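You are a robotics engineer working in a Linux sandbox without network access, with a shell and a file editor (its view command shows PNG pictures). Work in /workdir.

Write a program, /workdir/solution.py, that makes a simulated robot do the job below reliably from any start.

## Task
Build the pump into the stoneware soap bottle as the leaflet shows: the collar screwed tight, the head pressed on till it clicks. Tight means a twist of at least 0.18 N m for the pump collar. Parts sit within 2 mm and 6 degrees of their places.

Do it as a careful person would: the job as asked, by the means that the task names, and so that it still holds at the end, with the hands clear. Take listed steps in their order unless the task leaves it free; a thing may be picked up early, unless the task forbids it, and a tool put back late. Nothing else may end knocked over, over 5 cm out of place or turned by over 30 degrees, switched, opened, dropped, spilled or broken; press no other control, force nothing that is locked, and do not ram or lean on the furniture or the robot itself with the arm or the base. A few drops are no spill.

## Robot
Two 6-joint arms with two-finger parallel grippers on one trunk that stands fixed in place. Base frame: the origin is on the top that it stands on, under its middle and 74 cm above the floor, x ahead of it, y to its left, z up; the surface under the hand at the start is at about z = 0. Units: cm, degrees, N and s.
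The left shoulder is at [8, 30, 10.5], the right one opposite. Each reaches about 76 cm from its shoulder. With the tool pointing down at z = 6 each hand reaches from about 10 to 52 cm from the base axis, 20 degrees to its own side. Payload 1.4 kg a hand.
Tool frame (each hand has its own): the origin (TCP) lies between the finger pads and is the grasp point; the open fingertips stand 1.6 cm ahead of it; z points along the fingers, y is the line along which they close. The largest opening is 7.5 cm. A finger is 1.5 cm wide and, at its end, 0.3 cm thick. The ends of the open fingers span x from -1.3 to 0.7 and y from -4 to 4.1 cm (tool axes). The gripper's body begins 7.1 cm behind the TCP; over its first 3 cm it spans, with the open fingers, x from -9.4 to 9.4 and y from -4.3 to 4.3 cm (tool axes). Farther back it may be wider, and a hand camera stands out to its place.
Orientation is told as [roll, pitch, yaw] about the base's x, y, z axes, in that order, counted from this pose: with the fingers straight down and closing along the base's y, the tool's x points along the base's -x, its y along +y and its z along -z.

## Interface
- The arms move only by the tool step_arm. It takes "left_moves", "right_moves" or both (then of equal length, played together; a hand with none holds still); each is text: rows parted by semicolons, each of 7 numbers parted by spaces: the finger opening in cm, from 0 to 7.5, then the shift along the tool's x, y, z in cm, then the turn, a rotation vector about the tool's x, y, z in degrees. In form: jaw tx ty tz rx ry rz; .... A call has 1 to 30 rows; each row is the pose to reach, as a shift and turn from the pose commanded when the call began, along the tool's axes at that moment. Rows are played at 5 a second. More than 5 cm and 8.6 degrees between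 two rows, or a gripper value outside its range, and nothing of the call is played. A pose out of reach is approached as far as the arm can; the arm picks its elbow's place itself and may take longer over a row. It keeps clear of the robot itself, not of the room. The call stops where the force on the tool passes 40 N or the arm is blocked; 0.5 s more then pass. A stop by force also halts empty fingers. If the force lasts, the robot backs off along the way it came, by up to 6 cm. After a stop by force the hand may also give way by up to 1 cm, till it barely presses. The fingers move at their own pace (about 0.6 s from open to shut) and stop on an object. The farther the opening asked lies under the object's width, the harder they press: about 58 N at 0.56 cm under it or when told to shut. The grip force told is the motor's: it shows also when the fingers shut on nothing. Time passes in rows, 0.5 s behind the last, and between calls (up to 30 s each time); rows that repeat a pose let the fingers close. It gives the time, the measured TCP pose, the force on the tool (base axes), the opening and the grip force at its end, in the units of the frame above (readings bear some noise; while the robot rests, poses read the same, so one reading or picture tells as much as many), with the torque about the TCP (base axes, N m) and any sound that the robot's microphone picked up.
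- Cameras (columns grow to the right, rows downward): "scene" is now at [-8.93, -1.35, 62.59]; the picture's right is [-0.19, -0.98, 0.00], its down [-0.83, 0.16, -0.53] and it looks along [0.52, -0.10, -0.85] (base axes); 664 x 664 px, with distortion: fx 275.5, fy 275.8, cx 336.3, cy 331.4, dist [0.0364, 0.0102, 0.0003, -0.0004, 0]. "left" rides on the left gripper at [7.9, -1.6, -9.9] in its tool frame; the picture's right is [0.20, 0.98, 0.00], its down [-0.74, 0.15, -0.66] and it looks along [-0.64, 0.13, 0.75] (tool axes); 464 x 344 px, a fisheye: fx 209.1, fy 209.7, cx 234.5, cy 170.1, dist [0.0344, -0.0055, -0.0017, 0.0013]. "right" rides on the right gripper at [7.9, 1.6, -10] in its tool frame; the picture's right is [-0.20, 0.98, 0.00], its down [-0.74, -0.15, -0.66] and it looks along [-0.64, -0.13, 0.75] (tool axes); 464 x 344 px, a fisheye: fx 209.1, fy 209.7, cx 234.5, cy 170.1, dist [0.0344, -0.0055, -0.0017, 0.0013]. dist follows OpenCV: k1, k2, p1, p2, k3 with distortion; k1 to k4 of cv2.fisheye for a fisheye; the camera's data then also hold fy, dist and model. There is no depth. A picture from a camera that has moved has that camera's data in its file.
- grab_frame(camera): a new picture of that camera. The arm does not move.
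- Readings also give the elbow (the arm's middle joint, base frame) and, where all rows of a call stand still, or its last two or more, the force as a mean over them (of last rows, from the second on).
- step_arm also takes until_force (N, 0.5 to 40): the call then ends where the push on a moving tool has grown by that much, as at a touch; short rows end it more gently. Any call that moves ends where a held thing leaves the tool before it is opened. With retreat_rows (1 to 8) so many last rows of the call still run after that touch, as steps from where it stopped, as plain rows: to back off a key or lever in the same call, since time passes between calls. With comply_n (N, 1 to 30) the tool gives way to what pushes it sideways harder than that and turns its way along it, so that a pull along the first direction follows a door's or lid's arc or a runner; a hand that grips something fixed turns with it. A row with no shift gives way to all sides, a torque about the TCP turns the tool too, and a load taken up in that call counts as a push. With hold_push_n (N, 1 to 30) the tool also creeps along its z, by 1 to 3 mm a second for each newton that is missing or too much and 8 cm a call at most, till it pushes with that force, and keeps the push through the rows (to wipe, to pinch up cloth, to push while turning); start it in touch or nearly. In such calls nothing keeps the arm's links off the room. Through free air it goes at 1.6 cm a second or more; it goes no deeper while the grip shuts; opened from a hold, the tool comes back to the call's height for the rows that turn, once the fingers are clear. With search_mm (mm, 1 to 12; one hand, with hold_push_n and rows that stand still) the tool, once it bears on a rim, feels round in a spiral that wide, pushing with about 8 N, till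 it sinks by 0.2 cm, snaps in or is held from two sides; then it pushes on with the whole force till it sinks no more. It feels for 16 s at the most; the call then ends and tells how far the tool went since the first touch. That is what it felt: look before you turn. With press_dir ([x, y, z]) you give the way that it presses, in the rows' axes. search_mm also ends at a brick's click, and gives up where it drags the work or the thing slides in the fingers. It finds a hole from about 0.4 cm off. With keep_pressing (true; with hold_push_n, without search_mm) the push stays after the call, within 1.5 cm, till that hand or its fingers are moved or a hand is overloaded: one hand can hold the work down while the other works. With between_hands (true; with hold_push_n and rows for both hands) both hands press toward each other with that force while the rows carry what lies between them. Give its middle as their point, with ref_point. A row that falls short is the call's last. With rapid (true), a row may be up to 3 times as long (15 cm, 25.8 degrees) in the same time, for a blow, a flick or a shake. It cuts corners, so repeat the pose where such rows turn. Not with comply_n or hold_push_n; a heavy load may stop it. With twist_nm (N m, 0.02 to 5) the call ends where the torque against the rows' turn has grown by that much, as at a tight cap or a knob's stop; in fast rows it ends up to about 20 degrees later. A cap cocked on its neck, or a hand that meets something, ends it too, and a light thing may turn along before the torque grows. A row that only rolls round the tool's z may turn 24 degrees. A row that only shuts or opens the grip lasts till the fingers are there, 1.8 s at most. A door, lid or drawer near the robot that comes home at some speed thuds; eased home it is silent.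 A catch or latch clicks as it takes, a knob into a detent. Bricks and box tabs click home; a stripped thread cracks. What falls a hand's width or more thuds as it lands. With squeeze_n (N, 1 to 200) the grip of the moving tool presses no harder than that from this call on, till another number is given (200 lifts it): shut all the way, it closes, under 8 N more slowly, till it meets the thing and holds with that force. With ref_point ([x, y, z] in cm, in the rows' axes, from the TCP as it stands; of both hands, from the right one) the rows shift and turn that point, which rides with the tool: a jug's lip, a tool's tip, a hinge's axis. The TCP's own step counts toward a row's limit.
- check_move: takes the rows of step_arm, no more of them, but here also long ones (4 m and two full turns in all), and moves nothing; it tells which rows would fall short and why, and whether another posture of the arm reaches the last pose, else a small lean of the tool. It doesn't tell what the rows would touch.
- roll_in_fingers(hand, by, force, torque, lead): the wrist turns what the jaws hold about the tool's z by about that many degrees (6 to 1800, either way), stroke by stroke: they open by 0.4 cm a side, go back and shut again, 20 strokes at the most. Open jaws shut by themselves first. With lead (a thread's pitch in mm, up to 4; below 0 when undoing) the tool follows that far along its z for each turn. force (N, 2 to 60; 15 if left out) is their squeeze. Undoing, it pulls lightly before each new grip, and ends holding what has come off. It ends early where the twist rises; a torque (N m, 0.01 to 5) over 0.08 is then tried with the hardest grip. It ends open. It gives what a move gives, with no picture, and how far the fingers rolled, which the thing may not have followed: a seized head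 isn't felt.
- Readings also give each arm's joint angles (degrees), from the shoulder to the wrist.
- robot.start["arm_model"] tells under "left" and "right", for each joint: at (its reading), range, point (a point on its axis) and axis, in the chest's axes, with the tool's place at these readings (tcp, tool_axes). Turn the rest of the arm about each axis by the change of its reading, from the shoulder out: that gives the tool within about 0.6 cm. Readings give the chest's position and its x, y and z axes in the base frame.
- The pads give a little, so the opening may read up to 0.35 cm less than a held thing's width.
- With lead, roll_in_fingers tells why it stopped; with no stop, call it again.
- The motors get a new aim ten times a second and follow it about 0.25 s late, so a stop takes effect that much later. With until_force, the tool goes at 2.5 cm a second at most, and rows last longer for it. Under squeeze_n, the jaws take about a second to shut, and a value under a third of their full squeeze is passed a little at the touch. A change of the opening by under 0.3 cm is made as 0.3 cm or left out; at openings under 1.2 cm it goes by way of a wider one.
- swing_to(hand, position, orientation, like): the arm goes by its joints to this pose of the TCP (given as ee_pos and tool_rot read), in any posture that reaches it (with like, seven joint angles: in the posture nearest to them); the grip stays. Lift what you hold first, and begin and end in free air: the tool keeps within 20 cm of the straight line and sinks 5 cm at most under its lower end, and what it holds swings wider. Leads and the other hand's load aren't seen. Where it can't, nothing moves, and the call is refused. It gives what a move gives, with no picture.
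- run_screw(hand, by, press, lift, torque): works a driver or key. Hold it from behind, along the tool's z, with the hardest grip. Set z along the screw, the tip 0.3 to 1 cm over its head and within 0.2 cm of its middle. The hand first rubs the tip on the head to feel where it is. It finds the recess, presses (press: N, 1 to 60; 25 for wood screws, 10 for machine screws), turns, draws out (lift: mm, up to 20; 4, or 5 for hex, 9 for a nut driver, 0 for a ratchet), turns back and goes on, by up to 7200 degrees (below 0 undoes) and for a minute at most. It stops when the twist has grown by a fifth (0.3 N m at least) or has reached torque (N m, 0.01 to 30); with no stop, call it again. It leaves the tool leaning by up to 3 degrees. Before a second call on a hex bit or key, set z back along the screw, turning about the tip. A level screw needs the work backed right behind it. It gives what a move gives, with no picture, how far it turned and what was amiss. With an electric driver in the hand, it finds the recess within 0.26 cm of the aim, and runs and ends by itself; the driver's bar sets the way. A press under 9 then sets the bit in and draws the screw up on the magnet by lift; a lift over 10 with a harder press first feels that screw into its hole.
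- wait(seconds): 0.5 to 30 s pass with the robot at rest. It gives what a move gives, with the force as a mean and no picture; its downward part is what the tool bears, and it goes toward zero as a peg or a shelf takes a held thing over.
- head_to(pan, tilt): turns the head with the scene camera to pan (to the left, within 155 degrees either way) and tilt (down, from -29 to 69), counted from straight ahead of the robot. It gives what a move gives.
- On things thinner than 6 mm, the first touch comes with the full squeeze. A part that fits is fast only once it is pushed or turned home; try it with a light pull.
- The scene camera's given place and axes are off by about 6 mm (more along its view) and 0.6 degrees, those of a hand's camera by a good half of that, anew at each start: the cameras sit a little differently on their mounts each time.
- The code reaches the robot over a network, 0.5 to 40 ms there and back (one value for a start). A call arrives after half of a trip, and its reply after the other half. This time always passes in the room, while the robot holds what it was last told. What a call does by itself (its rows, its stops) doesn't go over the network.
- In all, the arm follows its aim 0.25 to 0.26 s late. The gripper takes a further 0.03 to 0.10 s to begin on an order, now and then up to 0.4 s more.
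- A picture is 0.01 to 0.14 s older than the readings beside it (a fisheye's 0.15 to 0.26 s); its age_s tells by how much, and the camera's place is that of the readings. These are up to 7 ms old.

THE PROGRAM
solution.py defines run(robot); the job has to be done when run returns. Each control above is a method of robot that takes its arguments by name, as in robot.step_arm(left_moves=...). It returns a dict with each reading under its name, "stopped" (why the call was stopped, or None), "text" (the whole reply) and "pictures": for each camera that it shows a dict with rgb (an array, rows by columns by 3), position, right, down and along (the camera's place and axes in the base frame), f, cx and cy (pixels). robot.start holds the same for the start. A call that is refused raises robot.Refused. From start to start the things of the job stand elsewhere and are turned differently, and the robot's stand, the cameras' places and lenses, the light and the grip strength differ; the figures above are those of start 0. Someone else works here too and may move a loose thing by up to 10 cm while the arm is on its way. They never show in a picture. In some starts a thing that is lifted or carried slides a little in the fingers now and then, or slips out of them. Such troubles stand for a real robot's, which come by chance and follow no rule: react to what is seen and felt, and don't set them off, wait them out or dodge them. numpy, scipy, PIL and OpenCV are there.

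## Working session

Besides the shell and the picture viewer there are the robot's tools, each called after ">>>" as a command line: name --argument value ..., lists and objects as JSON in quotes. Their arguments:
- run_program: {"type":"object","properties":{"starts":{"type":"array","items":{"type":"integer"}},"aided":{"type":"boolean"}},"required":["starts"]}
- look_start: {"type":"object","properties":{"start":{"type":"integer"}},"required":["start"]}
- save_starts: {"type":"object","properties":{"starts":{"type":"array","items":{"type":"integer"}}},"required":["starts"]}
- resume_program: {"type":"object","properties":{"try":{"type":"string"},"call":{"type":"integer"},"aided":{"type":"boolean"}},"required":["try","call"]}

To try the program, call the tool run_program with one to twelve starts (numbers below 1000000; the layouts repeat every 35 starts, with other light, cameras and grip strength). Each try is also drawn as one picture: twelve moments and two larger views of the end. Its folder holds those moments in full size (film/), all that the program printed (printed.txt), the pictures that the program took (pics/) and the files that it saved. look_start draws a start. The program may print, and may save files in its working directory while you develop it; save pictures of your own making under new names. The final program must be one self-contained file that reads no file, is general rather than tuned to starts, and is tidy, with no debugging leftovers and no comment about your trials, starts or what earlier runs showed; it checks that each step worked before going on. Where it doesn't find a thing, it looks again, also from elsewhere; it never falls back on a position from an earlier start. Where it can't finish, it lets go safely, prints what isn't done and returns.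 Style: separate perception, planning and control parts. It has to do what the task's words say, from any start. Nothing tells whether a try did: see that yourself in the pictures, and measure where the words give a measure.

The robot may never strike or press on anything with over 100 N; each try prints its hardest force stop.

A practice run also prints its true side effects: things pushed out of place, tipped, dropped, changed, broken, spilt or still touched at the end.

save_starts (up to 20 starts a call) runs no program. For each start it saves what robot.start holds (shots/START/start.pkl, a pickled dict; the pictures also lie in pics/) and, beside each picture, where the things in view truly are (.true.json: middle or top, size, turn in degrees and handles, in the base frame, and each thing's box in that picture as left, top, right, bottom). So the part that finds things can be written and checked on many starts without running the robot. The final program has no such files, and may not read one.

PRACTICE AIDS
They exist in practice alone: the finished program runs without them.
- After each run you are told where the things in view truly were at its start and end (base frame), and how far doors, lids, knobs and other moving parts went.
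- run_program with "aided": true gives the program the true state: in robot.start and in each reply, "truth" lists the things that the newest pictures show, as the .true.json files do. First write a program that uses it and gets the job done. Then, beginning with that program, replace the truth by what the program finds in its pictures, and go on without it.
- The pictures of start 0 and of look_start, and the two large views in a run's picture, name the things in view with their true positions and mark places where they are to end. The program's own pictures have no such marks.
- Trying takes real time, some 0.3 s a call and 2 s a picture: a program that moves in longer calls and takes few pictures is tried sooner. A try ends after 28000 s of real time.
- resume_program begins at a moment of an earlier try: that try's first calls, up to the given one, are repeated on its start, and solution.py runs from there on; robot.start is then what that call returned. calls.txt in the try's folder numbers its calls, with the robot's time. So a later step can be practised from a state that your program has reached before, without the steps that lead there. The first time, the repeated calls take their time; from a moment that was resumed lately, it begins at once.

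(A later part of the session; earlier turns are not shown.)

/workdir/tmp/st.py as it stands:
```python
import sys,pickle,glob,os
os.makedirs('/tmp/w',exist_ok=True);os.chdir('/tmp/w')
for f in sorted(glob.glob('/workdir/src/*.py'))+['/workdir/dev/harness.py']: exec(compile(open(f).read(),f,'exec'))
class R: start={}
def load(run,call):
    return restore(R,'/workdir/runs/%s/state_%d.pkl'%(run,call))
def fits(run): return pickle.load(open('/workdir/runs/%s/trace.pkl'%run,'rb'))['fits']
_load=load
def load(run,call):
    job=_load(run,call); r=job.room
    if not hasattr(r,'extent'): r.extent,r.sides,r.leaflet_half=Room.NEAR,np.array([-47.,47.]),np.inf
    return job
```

```bash
cd /workdir && grep -n -i "spring" runs/074_start2025/log.txt | cut -c1-220 | head -80
```

```text
8:[13 13s] found spring fit 0.41 at [31.2  11.52  1.52] t33 err [-0.71  1.03  0.14]
21:[36 56s] found spring fit 0.65 at [ 16.69 -45.94   0.7 ] t84 err [-15.72 -56.29  -1.5 ]
169:[291 407s] CHECKPOINT spring 291
172:[296 420s] SAYS the spring is not where it was seen
174:[301 426s] newcomer spring [18.99  2.75  0.4 ] 0.19
176:[304 432s] found spring NONE
177:[304 432s] newcomer spring [27.    1.23  1.6 ] 0.05
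179:[307 436s] found spring NONE
180:[307 436s] newcomer spring [18.55  6.34  0.4 ] 0.02
181:[307 436s] newcomer spring [18.83 -0.86  0.4 ] 0.01
182:[307 436s] found spring NONE
195:[323 470s] found spring fit 0.60 at [44.66 -2.33  1.87] t84 err [ 13.14 -13.83  -0.32]
197:[326 477s]   rival spring score 3.33 fit 0.61 t99 -> t90 support 0.33
198:[326 477s]   rival spring score 3.08 fit 0.61 t83 -> t90 support 0.37
199:[326 477s]   rival spring score 2.98 fit 0.56 t35 -> t37 support 0.22
200:[326 477s]   rival spring score 2.98 fit 0.60 t83 -> t90 support 0.19
201:[326 477s]   rival spring score 2.75 fit 0.51 t98 -> t90 support 0.13
202:[326 477s]   measured #39 pics [162] | spring 0.31/64 t90.0 err [ 12.92 -13.57  -0.43]
204:[329 482s]   rival spring score 4.60 fit 0.54 t90 -> t90 support 0.20
205:[329 482s]   rival spring score 4.26 fit 0.50 t95 -> t90 support 0.21
206:[329 482s]   rival spring score 3.90 fit 0.47 t28 -> t28 support 0.24
207:[329 482s]   rival spring score 3.85 fit 0.50 t23 -> t0 support 0.20
208:[329 482s]   measured #40 pics [162, 164] | spring 0.20/125 t90.0 err [ 13.18 -12.83  -0.38]
209:[329 482s] WAY spring cost 4.4 left 0 lean 83 open 2.75 cpu 79
213:[336 498s]   measured #41 pics [168] | spring 0.03/61 t90.0 err [ 13.17 -12.83  -0.38]
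214:[336 498s] fill spring 0.5608558 0.445904
215:[338 501s] before grip spring pad off [-0.01  0.04  0.03] gap 2.72 q [-31.  44. -22.  57.  -7. -95.] lag [-0.11  0.23  0.75 -0.65  0.08  0.14]
216:[340 505s] SAYS the fingers did not get hold of the spring
218:[346 516s] newcomer spring [18.99  2.55  0.4 ] 0.2
220:[349 521s] found spring NONE
221:[349 521s] newcomer spring [27.    1.23  1.6 ] 0.05
223:[352 524s] found spring NONE
224:[352 524s] newcomer spring [32.3  10.69  1.6 ] 0.03
226:[355 529s] found spring fit 0.49 at [31.4  12.04  3.27] t144 err [0.04 0.98 0.08]
228:[358 533s]   rival spring score 0.46 fit 0.54 t145 -> t144 support 0.50
229:[358 533s]   rival spring score 0.37 fit 0.47 t91 -> t90 support 0.46
230:[358 533s]   measured #42 pics [178] | spring 0.53/69 t143.9 err [-0.26  0.12  0.2 ]
232:[361 539s]   rival spring score 0.91 fit 0.49 t10 -> t0 support 0.62
233:[361 539s]   rival spring score 0.75 fit 0.47 t88 -> t90 support 0.40
234:[361 539s]   measured #43 pics [178, 180] | spring 0.57/116 t0.1 err [-0.07  0.13 -0.01]
235:[361 539s] WAY spring cost 0.3 right 0 lean 23 open 2.75 cpu 86
241:[369 554s]   measured #44 pics [185] | spring 0.46/56 t0.1 err [-0.09  0.13 -0.03]
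242:[369 554s] fill spring 0.54052657 0.38546678
243:[371 556s]   measured #45 pics [186] | spring 0.47/57 t0.1 err [-0.09  0.15 -0.03]
244:[371 556s] fill spring 0.36833343 0.33817872
245:[371 556s] SAYS the spring is not where it was seen
249:[378 568s] newcomer spring [18.99  2.55  0.4 ] 0.19
251:[381 573s] found spring NONE
252:[381 573s] newcomer spring [27.    1.23  1.6 ] 0.05
254:[384 578s] found spring NONE
255:[384 578s] newcomer spring [18.55  6.14  0.4 ] 0.03
257:[387 584s] found spring NONE
258:[387 584s] newcomer spring [18.83 -1.06  0.4 ] 0.01
259:[387 584s] found spring NONE
264:[398 604s] found spring NONE
269:[410 630s] found spring fit 0.59 at [39.06  8.03  1.57] t36 err [ 8.39 -2.46  0.15]
271:[413 638s]   rival spring score 0.59 fit 0.49 t82 -> t90 support 0.20
272:[413 638s]   rival spring score 0.57 fit 0.50 t95 -> t90 support 0.23
273:[413 638s]   rival spring score 0.55 fit 0.47 t34 -> t33 support 0.25
274:[413 638s]   rival spring score 0.47 fit 0.43 t90 -> t90 support 0.21
275:[413 638s]   measured #46 pics [211] | spring 0.23/53 t90.0 err [ 8.92 -2.25 -0.38]
277:[416 641s]   rival spring score 1.25 fit 0.50 t88 -> t90 support 0.28
278:[416 641s]   rival spring score 1.21 fit 0.49 t89 -> t90 support 0.40
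279:[416 641s]   rival spring score 1.18 fit 0.47 t36 -> t39 support 0.24
280:[416 641s]   measured #47 pics [211, 213] | spring 0.40/121 t90.0 err [ 8.72 -2.01 -0.41]
282:[419 648s]   rival spring score 1.00 fit 0.34 t90 -> t90 support 0.33
283:[419 648s]   rival spring score 0.92 fit 0.34 t90 -> t90 support 0.26
284:[419 648s]   measured #48 pics [211, 213, 215] | spring 0.32/147 t90.1 err [ 7.89 -2.6  -0.39]
285:[419 648s] SAYS no hand can get at the spring
287:[424 668s] newcomer spring [18.99  2.75  0.4 ] 0.19
289:[427 673s] found spring NONE
290:[427 673s] newcomer spring [27.    1.23  1.6 ] 0.05
292:[430 676s] found spring NONE
293:[430 676s] newcomer spring [18.55  6.34  0.4 ] 0.02
294:[430 676s] newcomer spring [18.83 -0.86  0.4 ] 0.01
295:[430 676s] found spring NONE
302:[443 704s] found spring NONE
307:[455 733s] found spring fit 0.41 at [ 17.29 -41.09   0.8 ] t93 err [-14.88 -50.81  -1.56]
309:[458 738s] SAYS the spring is not where it was seen
311:[463 744s] newcomer spring [18.99  2.55  0.4 ] 0.19
```

```bash
cd /workdir && cat runs/074_start2025/printed.txt | head -40; echo; cat runs/074_start2026/printed.txt | head; grep -n -i "head" runs/074_start2026/log.txt | cut -c1-220 | tail -50; cat tmp/v3.py tmp/v5.py tmp/v6.py
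```

```text
the bottle has been moved
the right arm does not reach
the spring is not where it was seen
the fingers did not get hold of the spring
the spring is not where it was seen
no hand can get at the spring
the spring is not where it was seen
the spring is not where it was seen
the spring is not where it was seen
the fingers did not get hold of the spring
the fingers did not get hold of the spring
the spring is not where it was seen
the spring is not where it was seen
the spring is not where it was seen
the bottle has been moved
the bottle has been moved
the bottle has been moved
the bottle has been moved
The pump is built.

the bottle has been moved
the bottle has been moved
the bottle has been moved
the bottle has been moved
the bottle has been moved
the head does not sit in its place
the head does not sit in its place
the bottle has been moved
the bottle has been moved
The pump is built.
407:[671 923s] CHECKPOINT head 671
412:[679 940s]   rival head score 7.25 fit 0.78 t178 -> t180 support 0.58
413:[679 940s]   measured #80 pics [268] | head 0.60/163 t179.8 err [-0.16 -0.12  0.01] T180
414:[679 940s] WAY head cost 3.9 right spare lean 180 open 3.0 cpu 116
421:[688 954s]   rival head score 6.52 fit 0.75 t177 -> t180 support 0.63
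422:[688 954s]   measured #81 pics [272] | head 0.63/172 t179.9 err [-0.24 -0.    0.  ] T180
423:[688 954s] WAY head cost 3.8 right spare lean 180 open 3.0 cpu 120
426:[693 961s]   measured #82 pics [275] | head 0.64/157 t179.9 err [-0.19 -0.04  0.01] T180
427:[693 961s] fill head 0.95820683 0.77591324
428:[696 965s] before grip head pad off [ 0.03 -0.06  0.03] gap 3.05 q [ 38. -21.  54.  59.   1.  37.] lag [ 0.22 -0.55  0.09 -0.8  -0.15  0.13]
429:[697 968s] gripped head pad off [-0.    0.01  0.06] gap 1.61 q [ 38. -21.  54.  59.   1.  37.] lag [ 0.03 -0.35  0.09 -0.79 -0.14  0.03]
430:[700 971s]   measured #83 pics [276] | bottle 0.41/85 t0.0 err [-0.13 -0.11 -0.  ] | piston 0.75/17 t1.2 err [-0.08 -0.1  -0.05] | collar 0.54/56 t0.3 err [-0.13 -0.11 -0.01] | head 0.72/146 t179.5 err [-0.12 -0.13 -
438:[710 988s]   measured #84 pics [281, 282] | bottle 0.71/174 t0.0 err [ 0.   -0.08  0.  ] | piston 0.43/34 t1.1 err [ 0.04 -0.09 -0.05] | collar 0.39/144 t0.3 err [ 0.03 -0.08  0.02] | head 0.63/262 t100.1 err [-0.11 
439:[714 991s]   measured #85 pics [283, 284] | bottle 0.71/175 t0.0 err [ 0.03 -0.08  0.  ] | piston 0.46/36 t1.1 err [ 0.06 -0.09 -0.05] | collar 0.35/149 t0.3 err [ 0.05 -0.08  0.01] | head 0.67/274 t100.1 err [-0.1  
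440:[718 994s]   measured #86 pics [285, 286] | bottle 0.69/181 t0.0 err [ 0.01 -0.09  0.  ] | piston 0.49/38 t1.1 err [ 0.03 -0.12 -0.05] | collar 0.36/149 t0.3 err [ 0.02 -0.1   0.01] | head 0.61/290 t100.1 err [-0.12 
441:[718 994s] before grip head pad off [-0.04  0.02 -0.07] gap 3.73 q [ -28.   -5.   32.   54.  -55. -105.] lag [-0.3  -0.85  0.73 -0.88  0.81 -0.63]
442:[719 998s] gripped head pad off [-0.01 -0.03 -0.09] gap 2.51 q [ -28.   -5.   32.   53.  -55. -105.] lag [-0.25 -0.86  0.65 -0.56  0.8  -0.52]
443:[724 1004s]   measured #87 pics [287, 288] | bottle 0.86/134 t0.0 err [ 0.03 -0.05  0.  ] | piston 0.83/21 t1.1 err [ 0.05 -0.07 -0.05] | collar 0.65/80 t0.3 err [ 0.04 -0.05  0.01] | head 0.54/242 t100.5 err [0.01 0
449:[737 1028s]   measured #89 pics [294, 295] | bottle 0.93/155 t0.1 err [-0.06  0.03  0.  ] | piston 0.81/66 t0.9 err [-0.09  0.07 -0.01] | collar 0.75/261 t0.3 err [-0.07  0.04  0.02] | head 0.58/251 t0.9 err [-0.05  
450:[741 1035s]   measured #90 pics [296, 297] | bottle 0.91/167 t0.1 err [-0.07  0.03  0.01] | piston 0.73/68 t1.0 err [-0.1   0.06 -0.01] | collar 0.75/264 t0.4 err [-0.08  0.03  0.03] | head 0.52/274 t0.1 err [0.   0.
451:[741 1035s] gate head off [ 0.2  -0.03  0.01] turn [0.06 0.1  0.  ] gap 2.5 TRUE head origin [ 0.9  1.3 15.4] tilt 0 yaw 150.0 (call 741) bottle [40.5, -7.9, 6.4] tilt 0 yaw -17.0
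452:[745 1038s]   measured #91 pics [298, 299] | bottle 0.92/177 t0.1 err [-0.06  0.03  0.  ] | piston 0.71/67 t0.9 err [-0.1   0.05 -0.03] | collar 0.75/269 t0.4 err [-0.07  0.03  0.04] | head 0.56/260 t0.4 err [-0.04  
453:[745 1038s] gate head off [ 0.21 -0.04 -0.01] turn [ 0.02 -0.35  0.  ] gap 2.5 TRUE head origin [ 0.9  1.3 14.4] tilt 1 yaw 150.0 (call 745) bottle [40.5, -7.9, 6.4] tilt 0 yaw -17.0
454:[754 1048s]   measured #92 pics [300, 301] | bottle 0.92/179 t0.0 err [-0.04  0.05  0.  ] | piston 0.76/67 t0.9 err [-0.08  0.07 -0.03] | collar 0.74/269 t0.4 err [-0.05  0.05  0.04] | head 0.59/258 t0.4 err [0.01 0.
455:[754 1048s] gate head off [ 0.14  0.03 -0.08] turn [ 0.26 -0.31  0.  ] gap 2.5 TRUE head origin [ 0.8  1.4 14.4] tilt 1 yaw 150.0 (call 754) bottle [40.5, -7.9, 6.4] tilt 0 yaw -17.0
456:[758 1052s]   measured #93 pics [302, 303] | bottle 0.91/181 t0.1 err [-0.06  0.04  0.  ] | piston 0.76/67 t0.9 err [-0.1   0.05 -0.03] | collar 0.76/269 t0.4 err [-0.07  0.04  0.04] | head 0.55/264 t0.3 err [-0.02  
457:[758 1052s] gate head off [ 0.03  0.02 -0.09] turn [0.08 0.38 0.  ] gap 2.5 TRUE head origin [ 0.7  1.4 14.4] tilt 0 yaw 151.0 (call 758) bottle [40.5, -7.9, 6.4] tilt 0 yaw -17.0
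458:[763 1056s]   measured #94 pics [304, 305] | bottle 0.92/189 t0.0 err [-0.05  0.04  0.  ] | piston 0.70/37 t1.1 err [-0.02  0.14 -0.05] | collar 0.78/274 t0.3 err [-0.06  0.05  0.02] | head 0.57/267 t1.1 err [-0.04  
459:[763 1056s] dipped head [-0.35] lag [-0.02  3.99  1.92  5.59  1.4  -0.04] TRUE head origin [ 0.8  1.3 13.6] tilt 1 yaw 151.0 (call 763) bottle [40.5, -7.9, 6.4] tilt 0 yaw -17.0
465:[776 1073s]   measured #95 pics [306, 307] | bottle 0.92/173 t0.1 err [-0.04  0.04  0.  ] | piston 0.64/30 t1.0 err [-0.06  0.16 -0.05] | collar 0.73/261 t0.4 err [-0.04  0.04  0.03] | head 0.66/278 t1.1 err [-0.04  
466:[776 1073s] SEAT head [0.02 0.45 1.05] TRUE head origin [ 0.7  1.3 13.4] tilt 1 yaw 151.0 (call 776) bottle [40.5, -7.9, 6.4] tilt 0 yaw -17.0
467:[776 1073s] SAYS the head does not sit in its place
470:[785 1086s] WAY head cost 0.3 right 0 lean 23 open 3.8600000000000003 cpu 142
473:[790 1093s]   measured #96 pics [313] | head 0.61/125 t1.0 err [-0.03 -0.02  0.04]
474:[790 1093s] fill head 0.0 0.0
475:[791 1095s] before grip head pad off [0.02 0.05 0.08] gap 3.9 q [ 34.  20. -19.  68.  -7.  17.] lag [-0.5  -1.29  0.65 -0.8   0.72  0.49]
476:[792 1098s] gripped head pad off [ 0.09 -0.    0.08] gap 2.5 q [ 33.  19. -19.  68.  -7.  17.] lag [-0.23 -1.01  0.22 -0.32  0.35  0.5 ]
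486:[809 1119s]   measured #97 pics [314, 315] | bottle 0.95/222 t0.0 err [ 0.   -0.06  0.  ] | piston 0.35/20 t1.1 err [ 0.06 -0.07 -0.05] | collar 0.75/212 t0.3 err [-0.04 -0.07 -0.01] | head 0.59/258 t0.6 err [ 0.03 -
487:[809 1119s] SEAT head [0.02 0.34 0.56] TRUE head origin [ 0.8  1.3 13.4] tilt 0 yaw 148.0 (call 809) bottle [40.5, -7.9, 6.4] tilt 0 yaw -17.0
488:[809 1119s] SAYS the head does not sit in its place
490:[814 1124s] WAY head cost 0.3 right 0 lean 23 open 3.8600000000000003 cpu 145
497:[823 1134s] WAY head cost 0.3 right 0 lean 23 open 3.8600000000000003 cpu 146
504:[832 1145s] WAY head cost 0.3 right 0 lean 23 open 3.8600000000000003 cpu 148
507:[837 1151s]   measured #98 pics [328] | head 0.76/131 t0.3 err [ 0.02 -0.02 -0.04]
508:[837 1151s] fill head 0.8555211 0.09336959
509:[840 1155s] before grip head pad off [ 0.02 -0.03  0.04] gap 3.85 q [ 30.  21. -21.  71.  11. -26.] lag [ 0.17  0.1   0.73 -0.03  0.6  -0.1 ]
510:[841 1158s] gripped head pad off [-0.02  0.01  0.01] gap 2.53 q [ 30.  21. -21.  71.  11. -26.] lag [ 0.13  0.1   0.66 -0.    0.59 -0.1 ]
520:[857 1178s]   measured #99 pics [329, 330] | bottle 0.96/222 t0.0 err [-0.01 -0.04  0.  ] | piston 0.00/14 t1.1 err [ 0.05 -0.04 -0.05] | collar 0.77/216 t0.3 err [-0.04 -0.08  0.  ] | head 0.75/252 t1.3 err [-0.02  
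521:[857 1178s] SEAT head [0.03 0.01 1.29] TRUE head origin [ 0.8  1.3 13. ] tilt 1 yaw 148.0 (call 857) bottle [40.5, -7.9, 6.4] tilt 0 yaw -17.0
535:[861 1186s] END TRUE head origin [ 0.8  1.3 13. ] tilt 1 yaw 148.0 (call 861) bottle [40.5, -7.9, 6.4] tilt 0 yaw -17.0
import sys,pickle,cv2,numpy as np
ims=[]
for a in sys.argv[1:]:
    run,ids=a.split(':'); S=pickle.load(open('/workdir/runs/%s/shots.pkl'%run,'rb'))
    for i in ids.split(','):
        im=cv2.imdecode(S[int(i)]['png'],1)
        im=cv2.resize(im[90:250,130:340],None,fx=2,fy=2,interpolation=cv2.INTER_CUBIC) if im.shape[0]<400 else cv2.resize(im,(420,320))
        cv2.putText(im,'%s %s'%(run[-3:],i),(2,14),0,0.5,(0,0,255),1); ims.append(im)
ims+=[0*ims[0]]*(-len(ims)%3)
cv2.imwrite('/workdir/tmp/v.png',np.vstack([np.hstack(ims[i:i+3]) for i in range(0,len(ims),3)]))
import sys,cv2,glob,numpy as np
ims=[]
for spec in sys.argv[1:]:
    run,ids=spec.split(':')
    for i in ids.split(','):
        for f in glob.glob('/workdir/runs/%s/pics/%03d_*.png'%(run,int(i))):
            im=cv2.imread(f)
            if im.shape[0]>400: im=im[170:490,90:570]
            im=cv2.resize(im,(480,320),interpolation=cv2.INTER_AREA)
            cv2.putText(im,run[-4:]+' '+f.split('/')[-1][:-4],(2,14),0,0.5,(0,0,255),1); ims.append(im)
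ims+=[0*ims[0]]*(-len(ims)%3)
cv2.imwrite('/workdir/tmp/v.png',np.vstack([np.hstack(ims[i:i+3]) for i in range(0,len(ims),3)]))
exec(open('/workdir/tmp/st.py').read())
run=sys.argv[1]; at=np.array(eval(sys.argv[2])); first=int(sys.argv[3]); ims=[]
for i,s in enumerate(pickle.load(open('/workdir/runs/%s/shots.pkl'%run,'rb'))):
    if i<first: continue
    im=cv2.imdecode(s['png'],1); p=Picture(dict(s['data'],rgb=im)); p.pose=s['pose']; u=p.project(at[None])[0]
    if not p.covers(u[None],10)[0] or s['camera']=='scene' and ims: continue
    w=int(np.clip(8*p.focal[0]/np.linalg.norm(at-p.eye),25,110)); im=cv2.copyMakeBorder(im,w,w,w,w,0); u=u.astype(int)
    im=cv2.resize(im[u[1]:u[1]+2*w,u[0]:u[0]+2*w],(240,240),interpolation=cv2.INTER_CUBIC)
    cv2.putText(im,'%d %s %s'%(i,s['camera'],p.eye.round().astype(int)),(2,12),0,0.42,(0,0,255),1); ims.append(im)
ims=ims[:10]; ims+=[0*ims[0]]*(-len(ims)%5)
cv2.imwrite('/workdir/tmp/v.png',np.vstack([np.hstack(ims[i:i+5]) for i in range(0,len(ims),5)]))
```

```bash
cd /workdir && sed -n 455,535p runs/074_start2026/log.txt | cut -c1-260 | grep -v measured; sed -n 311,420p runs/074_start2025/log.txt | grep -v "rival\|bottle check" | cut -c1-200; python3 tmp/v3.py 074_start2025:176,178,180,184,185,186,277,279,162
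```

```text
[754 1048s] gate head off [ 0.14  0.03 -0.08] turn [ 0.26 -0.31  0.  ] gap 2.5 TRUE head origin [ 0.8  1.4 14.4] tilt 1 yaw 150.0 (call 754) bottle [40.5, -7.9, 6.4] tilt 0 yaw -17.0
[758 1052s] gate head off [ 0.03  0.02 -0.09] turn [0.08 0.38 0.  ] gap 2.5 TRUE head origin [ 0.7  1.4 14.4] tilt 0 yaw 151.0 (call 758) bottle [40.5, -7.9, 6.4] tilt 0 yaw -17.0
[763 1056s] dipped head [-0.35] lag [-0.02  3.99  1.92  5.59  1.4  -0.04] TRUE head origin [ 0.8  1.3 13.6] tilt 1 yaw 151.0 (call 763) bottle [40.5, -7.9, 6.4] tilt 0 yaw -17.0
[765 1060s] pressed [-2.7  1.2 13. ] 13.49
[766 1061s] pressed [-1.5  1.  15.7] 13.42
[767 1062s] pressed [-2.5  2.5 19. ] 13.26
[768 1064s] pressed [-0.8  1.4 22.1] 13.01
[776 1073s] SEAT head [0.02 0.45 1.05] TRUE head origin [ 0.7  1.3 13.4] tilt 1 yaw 151.0 (call 776) bottle [40.5, -7.9, 6.4] tilt 0 yaw -17.0
[776 1073s] SAYS the head does not sit in its place
[779 1076s] bottle check scene 0.92 True 0.0
[782 1082s] bottle check scene 0.86 True 0.0
[785 1086s] WAY head cost 0.3 right 0 lean 23 open 3.8600000000000003 cpu 142
[787 1088s] bottle check scene 0.86 True 0.0
[789 1093s] bottle check scene 0.89 True 0.0
[790 1093s] fill head 0.0 0.0
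[791 1095s] before grip head pad off [0.02 0.05 0.08] gap 3.9 q [ 34.  20. -19.  68.  -7.  17.] lag [-0.5  -1.29  0.65 -0.8   0.72  0.49]
[792 1098s] gripped head pad off [ 0.09 -0.    0.08] gap 2.5 q [ 33.  19. -19.  68.  -7.  17.] lag [-0.23 -1.01  0.22 -0.32  0.35  0.5 ]
[794 1100s] pressed [1.2 0.6 2.5] 13.36
[795 1102s] pressed [0.9 0.7 5.1] 13.31
[796 1103s] pressed [0.5 0.4 7.5] 13.22
[797 1104s] pressed [ 1.1  1.  12.2] 13.18
[798 1106s] pressed [-1.1 -0.9 12.1] 13.08
[799 1107s] pressed [-0.5  0.  15.8] 13.04
[800 1108s] pressed [ 0.1 -0.8 18.7] 13.02
[801 1110s] pressed [-0.2  0.2 22.2] 12.94
[802 1111s] pressed [-0.6 -0.7 23.9] 12.56
[809 1119s] SEAT head [0.02 0.34 0.56] TRUE head origin [ 0.8  1.3 13.4] tilt 0 yaw 148.0 (call 809) bottle [40.5, -7.9, 6.4] tilt 0 yaw -17.0
[809 1119s] SAYS the head does not sit in its place
[812 1122s] bottle check scene 0.91 True 0.0
[814 1124s] WAY head cost 0.3 right 0 lean 23 open 3.8600000000000003 cpu 145
[816 1126s] bottle check scene 0.89 True 0.0
[817 1128s] JOGGED hover right z 20 [4.93 0.18 0.  ]
[818 1128s] found bottle fit 0.75 at [41.09 -8.78  1.  ] t0 err [-0.08 -0.04 -0.2 ]
[818 1128s] bottle check scene 0.05 True 5.05
[818 1128s] SAYS the bottle has been moved
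[821 1131s] bottle check scene 0.89 True 0.0
[823 1134s] WAY head cost 0.3 right 0 lean 23 open 3.8600000000000003 cpu 146
[825 1136s] bottle check scene 0.86 True 0.0
[826 1138s] JOGGED hover right z 19 [-2.93  3.97  0.  ]
[827 1138s] found bottle fit 0.70 at [41.12 -8.83  1.  ] t0 err [-0.05 -0.09 -0.2 ]
[827 1138s] bottle check scene 0.0 True 4.94
[827 1138s] SAYS the bottle has been moved
[830 1141s] bottle check scene 0.91 True 0.0
[832 1145s] WAY head cost 0.3 right 0 lean 23 open 3.8600000000000003 cpu 148
[834 1147s] bottle check scene 0.88 True 0.0
[836 1151s] bottle check scene 0.91 True 0.0
[837 1151s] fill head 0.8555211 0.09336959
[840 1155s] before grip head pad off [ 0.02 -0.03  0.04] gap 3.85 q [ 30.  21. -21.  71.  11. -26.] lag [ 0.17  0.1   0.73 -0.03  0.6  -0.1 ]
[841 1158s] gripped head pad off [-0.02  0.01  0.01] gap 2.53 q [ 30.  21. -21.  71.  11. -26.] lag [ 0.13  0.1   0.66 -0.    0.59 -0.1 ]
[843 1161s] pressed [0.2 0.2 3.7] 13.27
[844 1162s] pressed [1.8 0.4 8.6] 13.22
[845 1163s] pressed [ 0.8 -0.2  9.8] 13.16
[846 1165s] pressed [ 0.1 -0.9 12.9] 13.09
[847 1166s] pressed [-0.2 -1.  15.6] 13.03
[848 1167s] pressed [ 0.  -0.4 20.2] 12.93
[849 1168s] pressed [ 0.1 -0.7 21.6] 12.89
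[850 1170s] NOTE step_arm None ['heard: snap']
[850 1170s] pressed [ 1.1 -0.8 23.2] 12.47
[857 1178s] SEAT head [0.03 0.01 1.29] TRUE head origin [ 0.8  1.3 13. ] tilt 1 yaw 148.0 (call 857) bottle [40.5, -7.9, 6.4] tilt 0 yaw -17.0
[860 1181s] bottle check scene 0.88 True 0.0
[861 1186s] SAYS The pump is built.
[861 1186s] CAST None 1 [0.02] [0.02 0.02 0.02 0.02 0.02]
[861 1186s] CAST scene 108 [0.02 0.02 0.02 0.01] [0.   0.01 0.01 0.02 0.02]
[861 1186s] CAST left 91 [-0.05 -0.06 -0.06 -0.05] [-0.26 -0.06 -0.05 -0.04 -0.03]
[861 1186s] CAST right 113 [0.05 0.04 0.04 0.04] [0.04 0.04 0.05 0.05 0.06]
[861 1186s] END TRUE bottle origin [0. 0. 0.] tilt 0 yaw -17.0 (call 861) bottle [40.5, -7.9, 6.4] tilt 0 yaw -17.0
[861 1186s] END TRUE gasket origin [-0.1  -0.1  10.46] tilt 0 yaw -176.0 (call 452) bottle [40.5, -7.9, 6.4] tilt 0 yaw -17.0
[861 1186s] END TRUE barrel origin [-0.1  0.   1. ] tilt 0 yaw 175.0 (call 453) bottle [40.5, -7.9, 6.4] tilt 0 yaw -17.0
[861 1186s] END TRUE ball origin [ 0.  -0.1  7.6] tilt 11 yaw -95.0 (call 335) bottle [40.5, -7.9, 6.4] tilt 0 yaw -17.0
[861 1186s] END TRUE spring origin [ 0.  -0.1  8.3] tilt 0 yaw 133.0 (call 335) bottle [40.5, -7.9, 6.4] tilt 0 yaw -17.0
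[861 1186s] END TRUE piston origin [ 0.    0.   10.41] tilt 0 yaw 82.0 (call 861) bottle [40.5, -7.9, 6.4] tilt 0 yaw -17.0
[861 1186s] END TRUE collar origin [0.   0.   9.23] tilt 0 yaw 86.0 (call 861) bottle [40.5, -7.9, 6.4] tilt 0 yaw -17.0
[861 1186s] END TRUE head origin [ 0.8  1.3 13. ] tilt 1 yaw 148.0 (call 861) bottle [40.5, -7.9, 6.4] tilt 0 yaw -17.0
[463 744s] newcomer spring [18.99  2.55  0.4 ] 0.19
[466 749s] found spring NONE
[466 749s] newcomer spring [27.    1.23  1.6 ] 0.04
[469 756s] found spring NONE
[469 756s] newcomer spring [18.55  6.14  0.4 ] 0.03
[470 756s] found bottle NONE
[473 760s] found spring NONE
[473 760s] newcomer spring [32.3  10.69  1.6 ] 0.01
[473 760s] found spring fit 0.59 at [ 42.65 -10.49   1.87] t88 err [ 11.59 -21.98  -0.38]
[479 774s]   measured #49 pics [250] | spring 0.17/60 t90.0 err [ 12.06 -19.44  -0.38]
[482 780s]   measured #50 pics [250, 252] | spring 0.24/91 t90.0 err [ 13.92 -17.62  -0.39]
[485 784s] SAYS the spring is not where it was seen
[490 792s] newcomer spring [18.99  2.75  0.4 ] 0.19
[493 797s] found spring NONE
[493 797s] newcomer spring [27.    1.23  1.6 ] 0.05
[496 801s] found spring NONE
[496 801s] newcomer spring [18.75  6.34  0.4 ] 0.02
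[496 801s] newcomer spring [18.83 -0.86  0.4 ] 0.01
[496 801s] found spring NONE
[497 801s] found bottle NONE
[508 821s] found spring NONE
[520 850s] found spring fit 0.46 at [31.45 10.66  1.25] t8 err [-0.02  0.21  0.04]
[523 856s]   measured #51 pics [277] | spring 0.68/73 t140.8 err [-0.01  0.17  0.17]
[526 860s] SAYS the spring is not where it was seen
[532 871s] newcomer spring [18.99  2.55  0.4 ] 0.19
[535 876s] found spring NONE
[535 876s] newcomer spring [27.    1.23  1.6 ] 0.05
[538 879s] found spring NONE
[538 879s] newcomer spring [18.55  6.14  0.4 ] 0.03
[541 884s] found spring NONE
[541 884s] newcomer spring [18.83 -1.06  0.4 ] 0.01
[541 884s] found spring fit 0.54 at [37.06  2.75  1.54] t34 err [ 5.15 -7.48  0.15]
[544 890s]   measured #52 pics [289] | spring 0.32/59 t0.1 err [ 5.57 -6.83 -0.  ]
[547 895s]   measured #53 pics [289, 291] | spring 0.05/92 t90.0 err [ 5.85 -7.85 -0.39]
[547 895s] WAY spring cost 7.6 right 0 lean 75 open 2.25 cpu 164
[548 895s] found bottle fit 0.40 at [38.59 -6.02  1.  ] t0 err [-0.62  0.31 -0.2 ]
[554 919s] found bottle NONE
[556 919s]   measured #54 pics [297] | spring 0.10/55 t90.0 err [ 5.93 -7.86 -0.4 ]
[556 919s] fill spring 0.8470431 0.30645135
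[565 932s] before grip spring pad off [-0.04  0.04  0.38] gap 2.3 q [ 51.  16.  27.  11.  -2. -65.] lag [-0.12  2.33  0.1  -0.27 -0.18 -1.22]
[567 941s] SAYS the fingers did not get hold of the spring
[571 945s] found bottle NONE
[574 952s] newcomer spring [18.98  2.95  0.4 ] 0.19
[577 957s] found spring NONE
[577 957s] newcomer spring [19.15  6.55  0.4 ] 0.07
[580 962s] found spring NONE
[580 962s] newcomer spring [19.02 -0.65  0.4 ] 0.05
[585 972s] found spring NONE
[585 972s] newcomer spring [27.    1.23  1.6 ] 0.04
[586 972s] found bottle NONE
```

View /workdir/tmp/v.png

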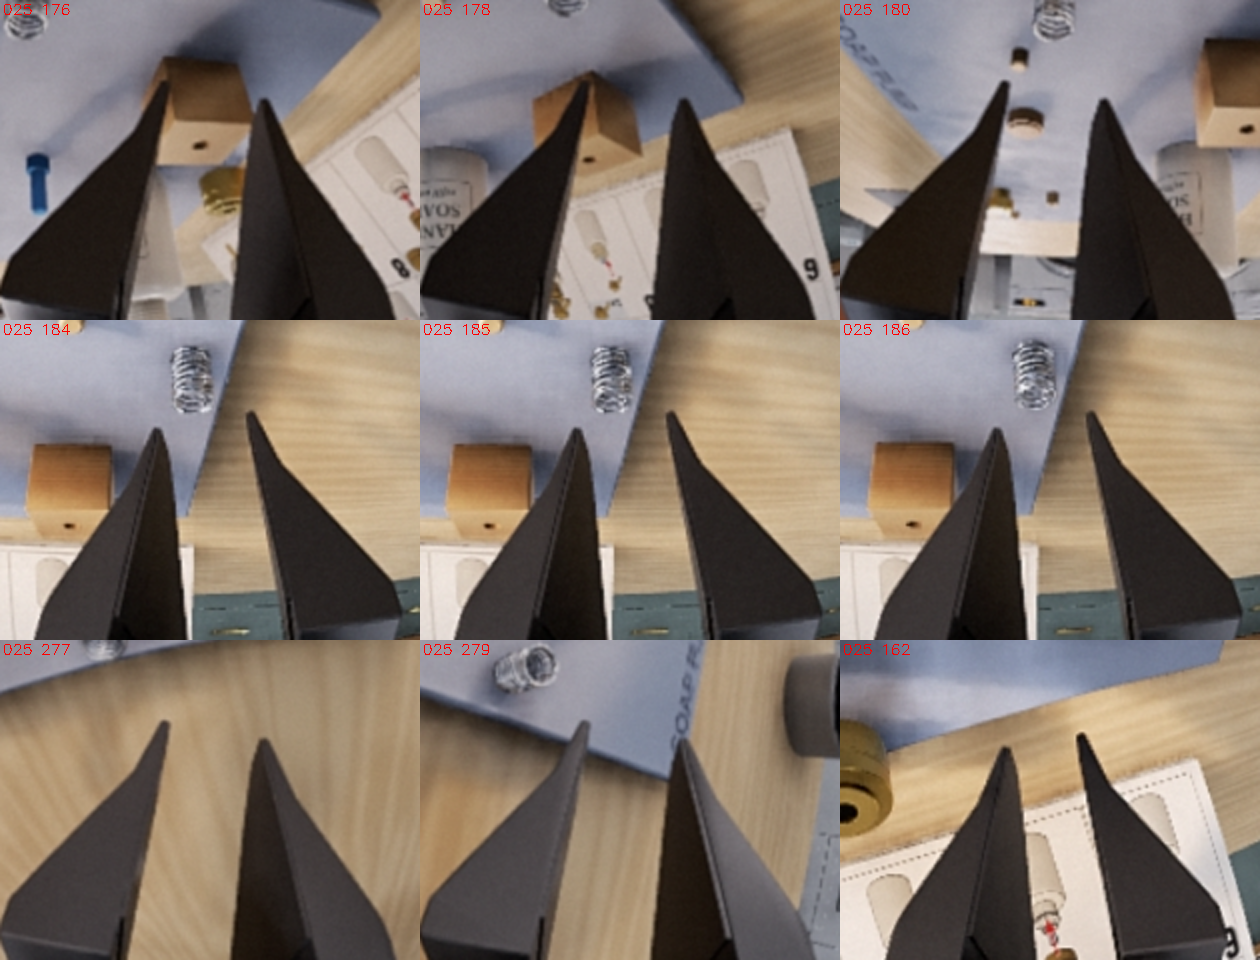

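```bash
cd /workdir && cat src/50_control.py
```

```text
# ======================================================================================
# CONTROL 1: moving soft arms with sticky joints to where they are wanted
# ======================================================================================

PUSH = np.array([0, 0, -1.0, 0, 0, 0])  # a wrench of one newton downwards


class Trouble(Exception):
    """A step did not work."""


class Slipped(Trouble):
    """A held part has left an arm's fingers."""

    def __init__(self, arm):
        super().__init__(f"the {arm.release().kind.name} has slipped out of the fingers")
        self.arm = arm


class Missed(Trouble):
    """The fingers have not got hold of a thing."""


class BottleLost(Trouble):
    """The bottle is not where it was thought to be."""


class Undone(Trouble):
    """The part that was built in last has left its place."""


class Lost(Trouble):
    """A part is not where it was thought to be, as some pictures show."""

    def __init__(self, message, pictures=()):
        super().__init__(message)
        self.pictures = list(pictures)


def excess(error):
    """How far a weighed error of the tool goes beyond its tolerances (1 is just within): across, upright, turned."""
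    return np.array([np.linalg.norm(error[:2]), abs(error[2]), np.linalg.norm(error[3:])])


class Arm(Body):
    """One arm. It keeps count of the pose commanded, since the robot's rows are relative to it."""

    FRICTION = np.array([0.35, 0.3, 0.4, 0.6, 0.65, 0.62])  # degrees by which an unloaded joint trails
    LOAD_FRICTION = 0.14  # the share of a joint's torque that is lost as well
    JERK = np.array([0.11, 0.14, 0.16, 0.14, 0.15, 0.17])  # scatter of a small step, degrees

    def __init__(self, link, hand, start):
        self.link, self.hand = link, hand
        self.calibration = Calibration(hand, self._joints_in(start))
        self.drag = np.zeros((2, 6))  # learnt: how much more each joint trails, forwards and backwards
        self.command, self.jaw = None, 7.5
        self.held, self.pinch, self.truing = None, None, np.eye(4)
        self.read(start)

    def _joints_in(self, reply):
        """The joint angles of a reply, refined by the TCP's place, which is told more finely."""
        side = SIDE[self.hand]
        q = (np.delete(reply[self.hand + "_joint angles"], 2) - [0, 0, 90, 0, 90, 0]) * [-side, 1, 1, 1, side, -side]
        points, axes, tool = chain(self.hand, q)
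        rates = twists_about(axes, points, tool[:3, 3])[:3]
        miss = reply[self.hand + "_ee_pos"] - tool[:3, 3]
        return q + rates.T @ np.linalg.solve(rates @ rates.T + 0.05 * np.eye(3), miss)

    def read(self, reply):
        """Takes in a reply's readings. A stop of either arm makes the measured pose the commanded one."""
        self.reading = self._joints_in(reply)
        self.gap = reply[self.hand + "_finger_gap"]
        self.force = np.array(reply[self.hand + "_contact_force"])
        self.moment = np.array(reply[self.hand + "_moment"])
        if self.command is None or reply.get("stopped"):
            self.command, self.counted = self.reading, False
        self.update()

    def update(self):
        self.lag = self.command - self.reading
        self.base = self.truing @ self.calibration.base
        self.angles = self.reading + self.calibration.errors(self.reading, self.lag)
        self.standing = self.figure(self.angles)
        self.tool = self.seat = self.standing.tool

    def true_to(self, tool=None):
        """Takes the tool to be where a picture has just shown it; with None, forgets that."""
        self.truing = np.eye(4) if tool is None else tool @ inverse(self.tool) @ self.truing
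        self.update()

    def figure(self, q, gap=None, loaded=True):
        load = None
        if loaded and self.held is not None:
            shell = apply(self.held.seat, self.held.kind.shell)
            load = np.pad(shell, ((0, 0), (0, 1)), constant_values=0.1)
        return Figure(self.hand, self.base, q, self.gap if gap is None else gap, load)

    def recount(self):
        """In free air: gives the arm an absolute command, so that the count is right again."""
        reading, tool = self.reading, forward(self.hand, self.reading)
        turn = Rotation.from_matrix(tool[:3, :3] @ TOOL_DOWN).as_euler("xyz", degrees=True)
        reply = self.link.call("swing_to", hand=self.hand, position=tool[:3, 3].tolist(), orientation=turn.tolist())
        if reply and not reply["stopped"]:
            self.command, self.counted = reading, True
            self.update()

    def play(self, commands, **options):
        """Plays joint commands as rows; tells whether all of them were played."""
        rows = []
        for command in commands:
            last = rows[-1] if rows else self.command
            step = difference(forward(self.hand, command), forward(self.hand, last))
            count = int(max(np.linalg.norm(step[:3]) / 3.6, np.linalg.norm(step[3:]) / 7.2)) + 1
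            rows += list(np.linspace(last, command, count + 1)[1:])
        for first in range(0, len(rows), 30):
            back = inverse(forward(self.hand, self.command))
            steps = [back @ forward(self.hand, row) for row in rows[first:first + 30]]
            text = ";".join(" ".join(f"{v:.4f}" for v in (self.jaw, *t[:3, 3], *rotvec(t))) for t in steps)
            before, lag, self.command = self.command, self.lag, rows[first:first + 30][-1]
            reply = self.link.call("step_arm", **{self.hand + "_moves": text}, **options)
            if reply is None:
                self.command = before
                self.update()
                return False
            fell_short = "out of reach" in reply["text"] and not reply["stopped"]
            if fell_short:
                self.command, self.counted = self.reading + lag, False
                self.update()
            for arm in self.link.arms.values():
                arm.check_grip(reply["stopped"] or "")
            if fell_short or reply["stopped"]:
                return False
        return True

    def check_grip(self, stop):
        if self.held and (self.gap < max(0.07, self.pinch.width - 0.7) or "left the tool" in stop):
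            raise Slipped(self)

    @property
    def feels_empty(self):
        """Whether the fingers have shut as far as they were told to. Rubber may still be between them."""
        return self.gap < self.jaw + 0.07

    def hold(self, thing, pinch):
        thing.ride(self)
        self.held, self.pinch = thing, pinch

    def release(self):
        thing, self.held = self.held, None
        thing.ride(None)
        return thing

    def trail(self, angles, way):
        """By how many degrees the joints trail their command when they turn these ways (+1, 0, -1)."""
        load = np.abs(weight_torques(self.hand, angles)) * self.LOAD_FRICTION / STIFFNESS
        return way * (self.FRICTION + load + np.where(way > 0, *self.drag))

    def _learn(self, way, start):
        """After a free move: joints that followed show their friction, those that stuck a lower bound of it."""
        extra = way * (self.lag - self.trail(self.angles, way))
        followed = way * (self.reading - start) > 0.12
        change = np.where(followed, 0.25 * np.clip(extra, -0.4, 0.4), 0.3 * np.clip(extra, 0, 0.4))
        self.drag = np.clip(self.drag + change * np.array([way > 0, way < 0]), -0.3, 0.9)

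    def _command_for(self, angles, lag):
        reading = angles - self.calibration.errors(angles - self.calibration.values[12:18], lag)
        return np.clip(reading + lag, JOINT_LOW, JOINT_HIGH)

    def effort(self, angles, wrench):
        """How far the commands must lead for the tool to exert this force (N) and torque (N m)."""
        points, axes, tool = chain(self.hand, angles)
        return twists_about(axes, points, tool[:3, 3]).T @ (wrench / np.repeat([100 * RAD, 1], 3)) / STIFFNESS

    def follow(self, path, pace=2.5, hold=1, wrench=None, **options):
        """Moves through joint angles, pace cm a row, each joint led by as much as it trails."""
        commands, last, lag, start = [], self.angles, self.lag, self.reading
        for angles in path:
            count = int(sweep(angles - last) / 1.75 / pace) + 1
            for point in np.linspace(last, angles, count + 1)[1:]:
                low, high = self.trail(point, -np.ones(6)), self.trail(point, np.ones(6))
                lag = np.clip(lag + 8 * (angles - last) / count, low, high)
                commands.append(self._command_for(point, lag + (0 if wrench is None else self.effort(point, wrench))))
            last = angles
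        done = self.play(commands + commands[-1:] * hold, **options)
        if done and wrench is None:
            self._learn((np.abs(self.reading - start) > 2) * (1 * (lag == high) - (lag == low)), start)
        return done

    def press(self, wrench, rows=3):
        """Builds up a force on what the tool touches, without moving."""
        lead = self.effort(self.angles, wrench)
        return self.play([self.command + lead * min(1, (k + 1) / rows) for k in range(rows + 1)])

    def relax(self):
        """Takes the force off."""
        return self.play([self.command - self.lag * share for share in (0.35, 0.7, 1, 1)])

    def line(self, target, pace=0.8, **options):
        """Moves the tool along a straight line."""
        start, back = self.tool, inverse(self.base)
        way = difference(target, start)
        count = int(max(np.linalg.norm(way[:3]) / 0.5, np.linalg.norm(way[3:]) / 4) / max(1, pace / 0.5)) + 1
        path = [backward(self.hand, back @ moved(start, way * k / count)) for k in range(1, count + 1)]
        return all(q is not None for q in path) and self.follow(path, pace=max(pace, 1.5), **options)

    def rates(self, point):
        """How a point of the tool moves, and the tool turns, for one degree of each joint."""
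        points, axes, _ = chain(self.hand, self.angles)
        return twists_about(axes @ self.base[:3, :3].T, apply(self.base, points), point)

    def shift(self, step, run_up=0.0, free=True):
        """Turns some joints by step and lets the others rest. A stuck joint can't make a very
        small step, so it may first go back by run_up."""
        way, start = np.sign(step), self.reading
        resting = np.clip(self.lag, -0.3 * self.FRICTION, 0.3 * self.FRICTION)
        lag = np.where(way == 0, resting, self.trail(self.angles, way))
        goal = self._command_for(self.angles + step, lag)
        short = np.abs(step) < run_up
        back = goal - short * (step + way * run_up + self.trail(self.angles, way) - self.trail(self.angles, -way))
        done = self.play([back, back, goal, goal, goal][2 * np.array_equal(back, goal):])
        if done and free:
            self._learn(way * ~short, start)
        return done

    def dip(self, depth):
        """Lowers the tool by the shoulder alone: its arc is nearly upright, and adds no scatter sideways."""
        return self.shift(np.eye(6)[1] * depth / -self.rates(self.position)[2, 1], free=depth < 0)

    def nudge(self, twist, point, gauge):
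        """One small step that moves a point of the tool by twist. Every joint that breaks loose
        adds scatter, so it uses the set of joints that is expected to leave the least error."""
        rates, wanted = gauge @ self.rates(point), gauge @ twist
        scatter = self.JERK ** 2 * (rates ** 2).sum(0) + 0.02
        best = np.inf, None
        for choice in range(1, 64):
            used = choice >> np.arange(6) & 1
            part = rates * used
            step = np.linalg.solve(part.T @ part + 0.05 * np.eye(6), part.T @ wanted)
            cost = ((part @ step - wanted) ** 2).sum() + scatter @ used + 0.05 * step @ step
            if cost < best[0]:
                best = cost, step
        return self.shift(best[1], run_up=0.3)

    def gauge(self, across, upright, turn):
        """Weighs an error of the tool against these tolerances; across is taken across the shoulder's arc."""
        arc = self.rates(self.position)[:3, 1]
        return block_diag(np.vstack([np.c_[np.eye(2), -arc[:2] / arc[2]] / across, UP / upright]), np.eye(3) / turn)

    def miss(self, target, point):
        """The twist that takes a point (in the tool's frame) to where target has it."""
        return np.r_[apply(target, point) - apply(self.tool, point), difference(target, self.tool)[3:]]

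    def settle(self, target, point, gauge, tries=8):
        """Nudges the tool till it is at target as gauge counts."""
        for _ in range(tries):
            twist = self.miss(target, point)
            errors = excess(gauge @ twist)
            turn_first = np.repeat([1, 4 if errors[2] > 1 else 1], 3)[:, None]
            if errors.max() < 1 or not self.nudge(twist, apply(self.tool, point), gauge * turn_first):
                break

    def fingers(self, opening, squeeze=None, rows=2):
        self.jaw = float(np.clip(opening, 0, 7.5))
        return self.play([self.command] * rows, **({} if squeeze is None else {"squeeze_n": squeeze}))


class Link:
    """The connection to the robot; it passes each reply's readings on to the arms."""

    def __init__(self, robot):
        self.robot = robot
        self.arms = {hand: Arm(self, hand, robot.start) for hand in SIDE}
        self.sounds = []
        self.crowdings = 0  # how often the robot has held an arm back from the other one

    def call(self, name, **arguments):
        """The reply, or None if the robot refused."""
        try:
            reply = getattr(self.robot, name)(**arguments)
        except self.robot.Refused:
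            return None
        if "left_ee_pos" in reply:
            self.sounds += [sound for sound in ("snap", "click", "thud") if sound in reply["text"]]
            self.crowdings += "meet the other arm" in reply["text"]
            for arm in self.arms.values():
                arm.read(reply)
        return reply
```

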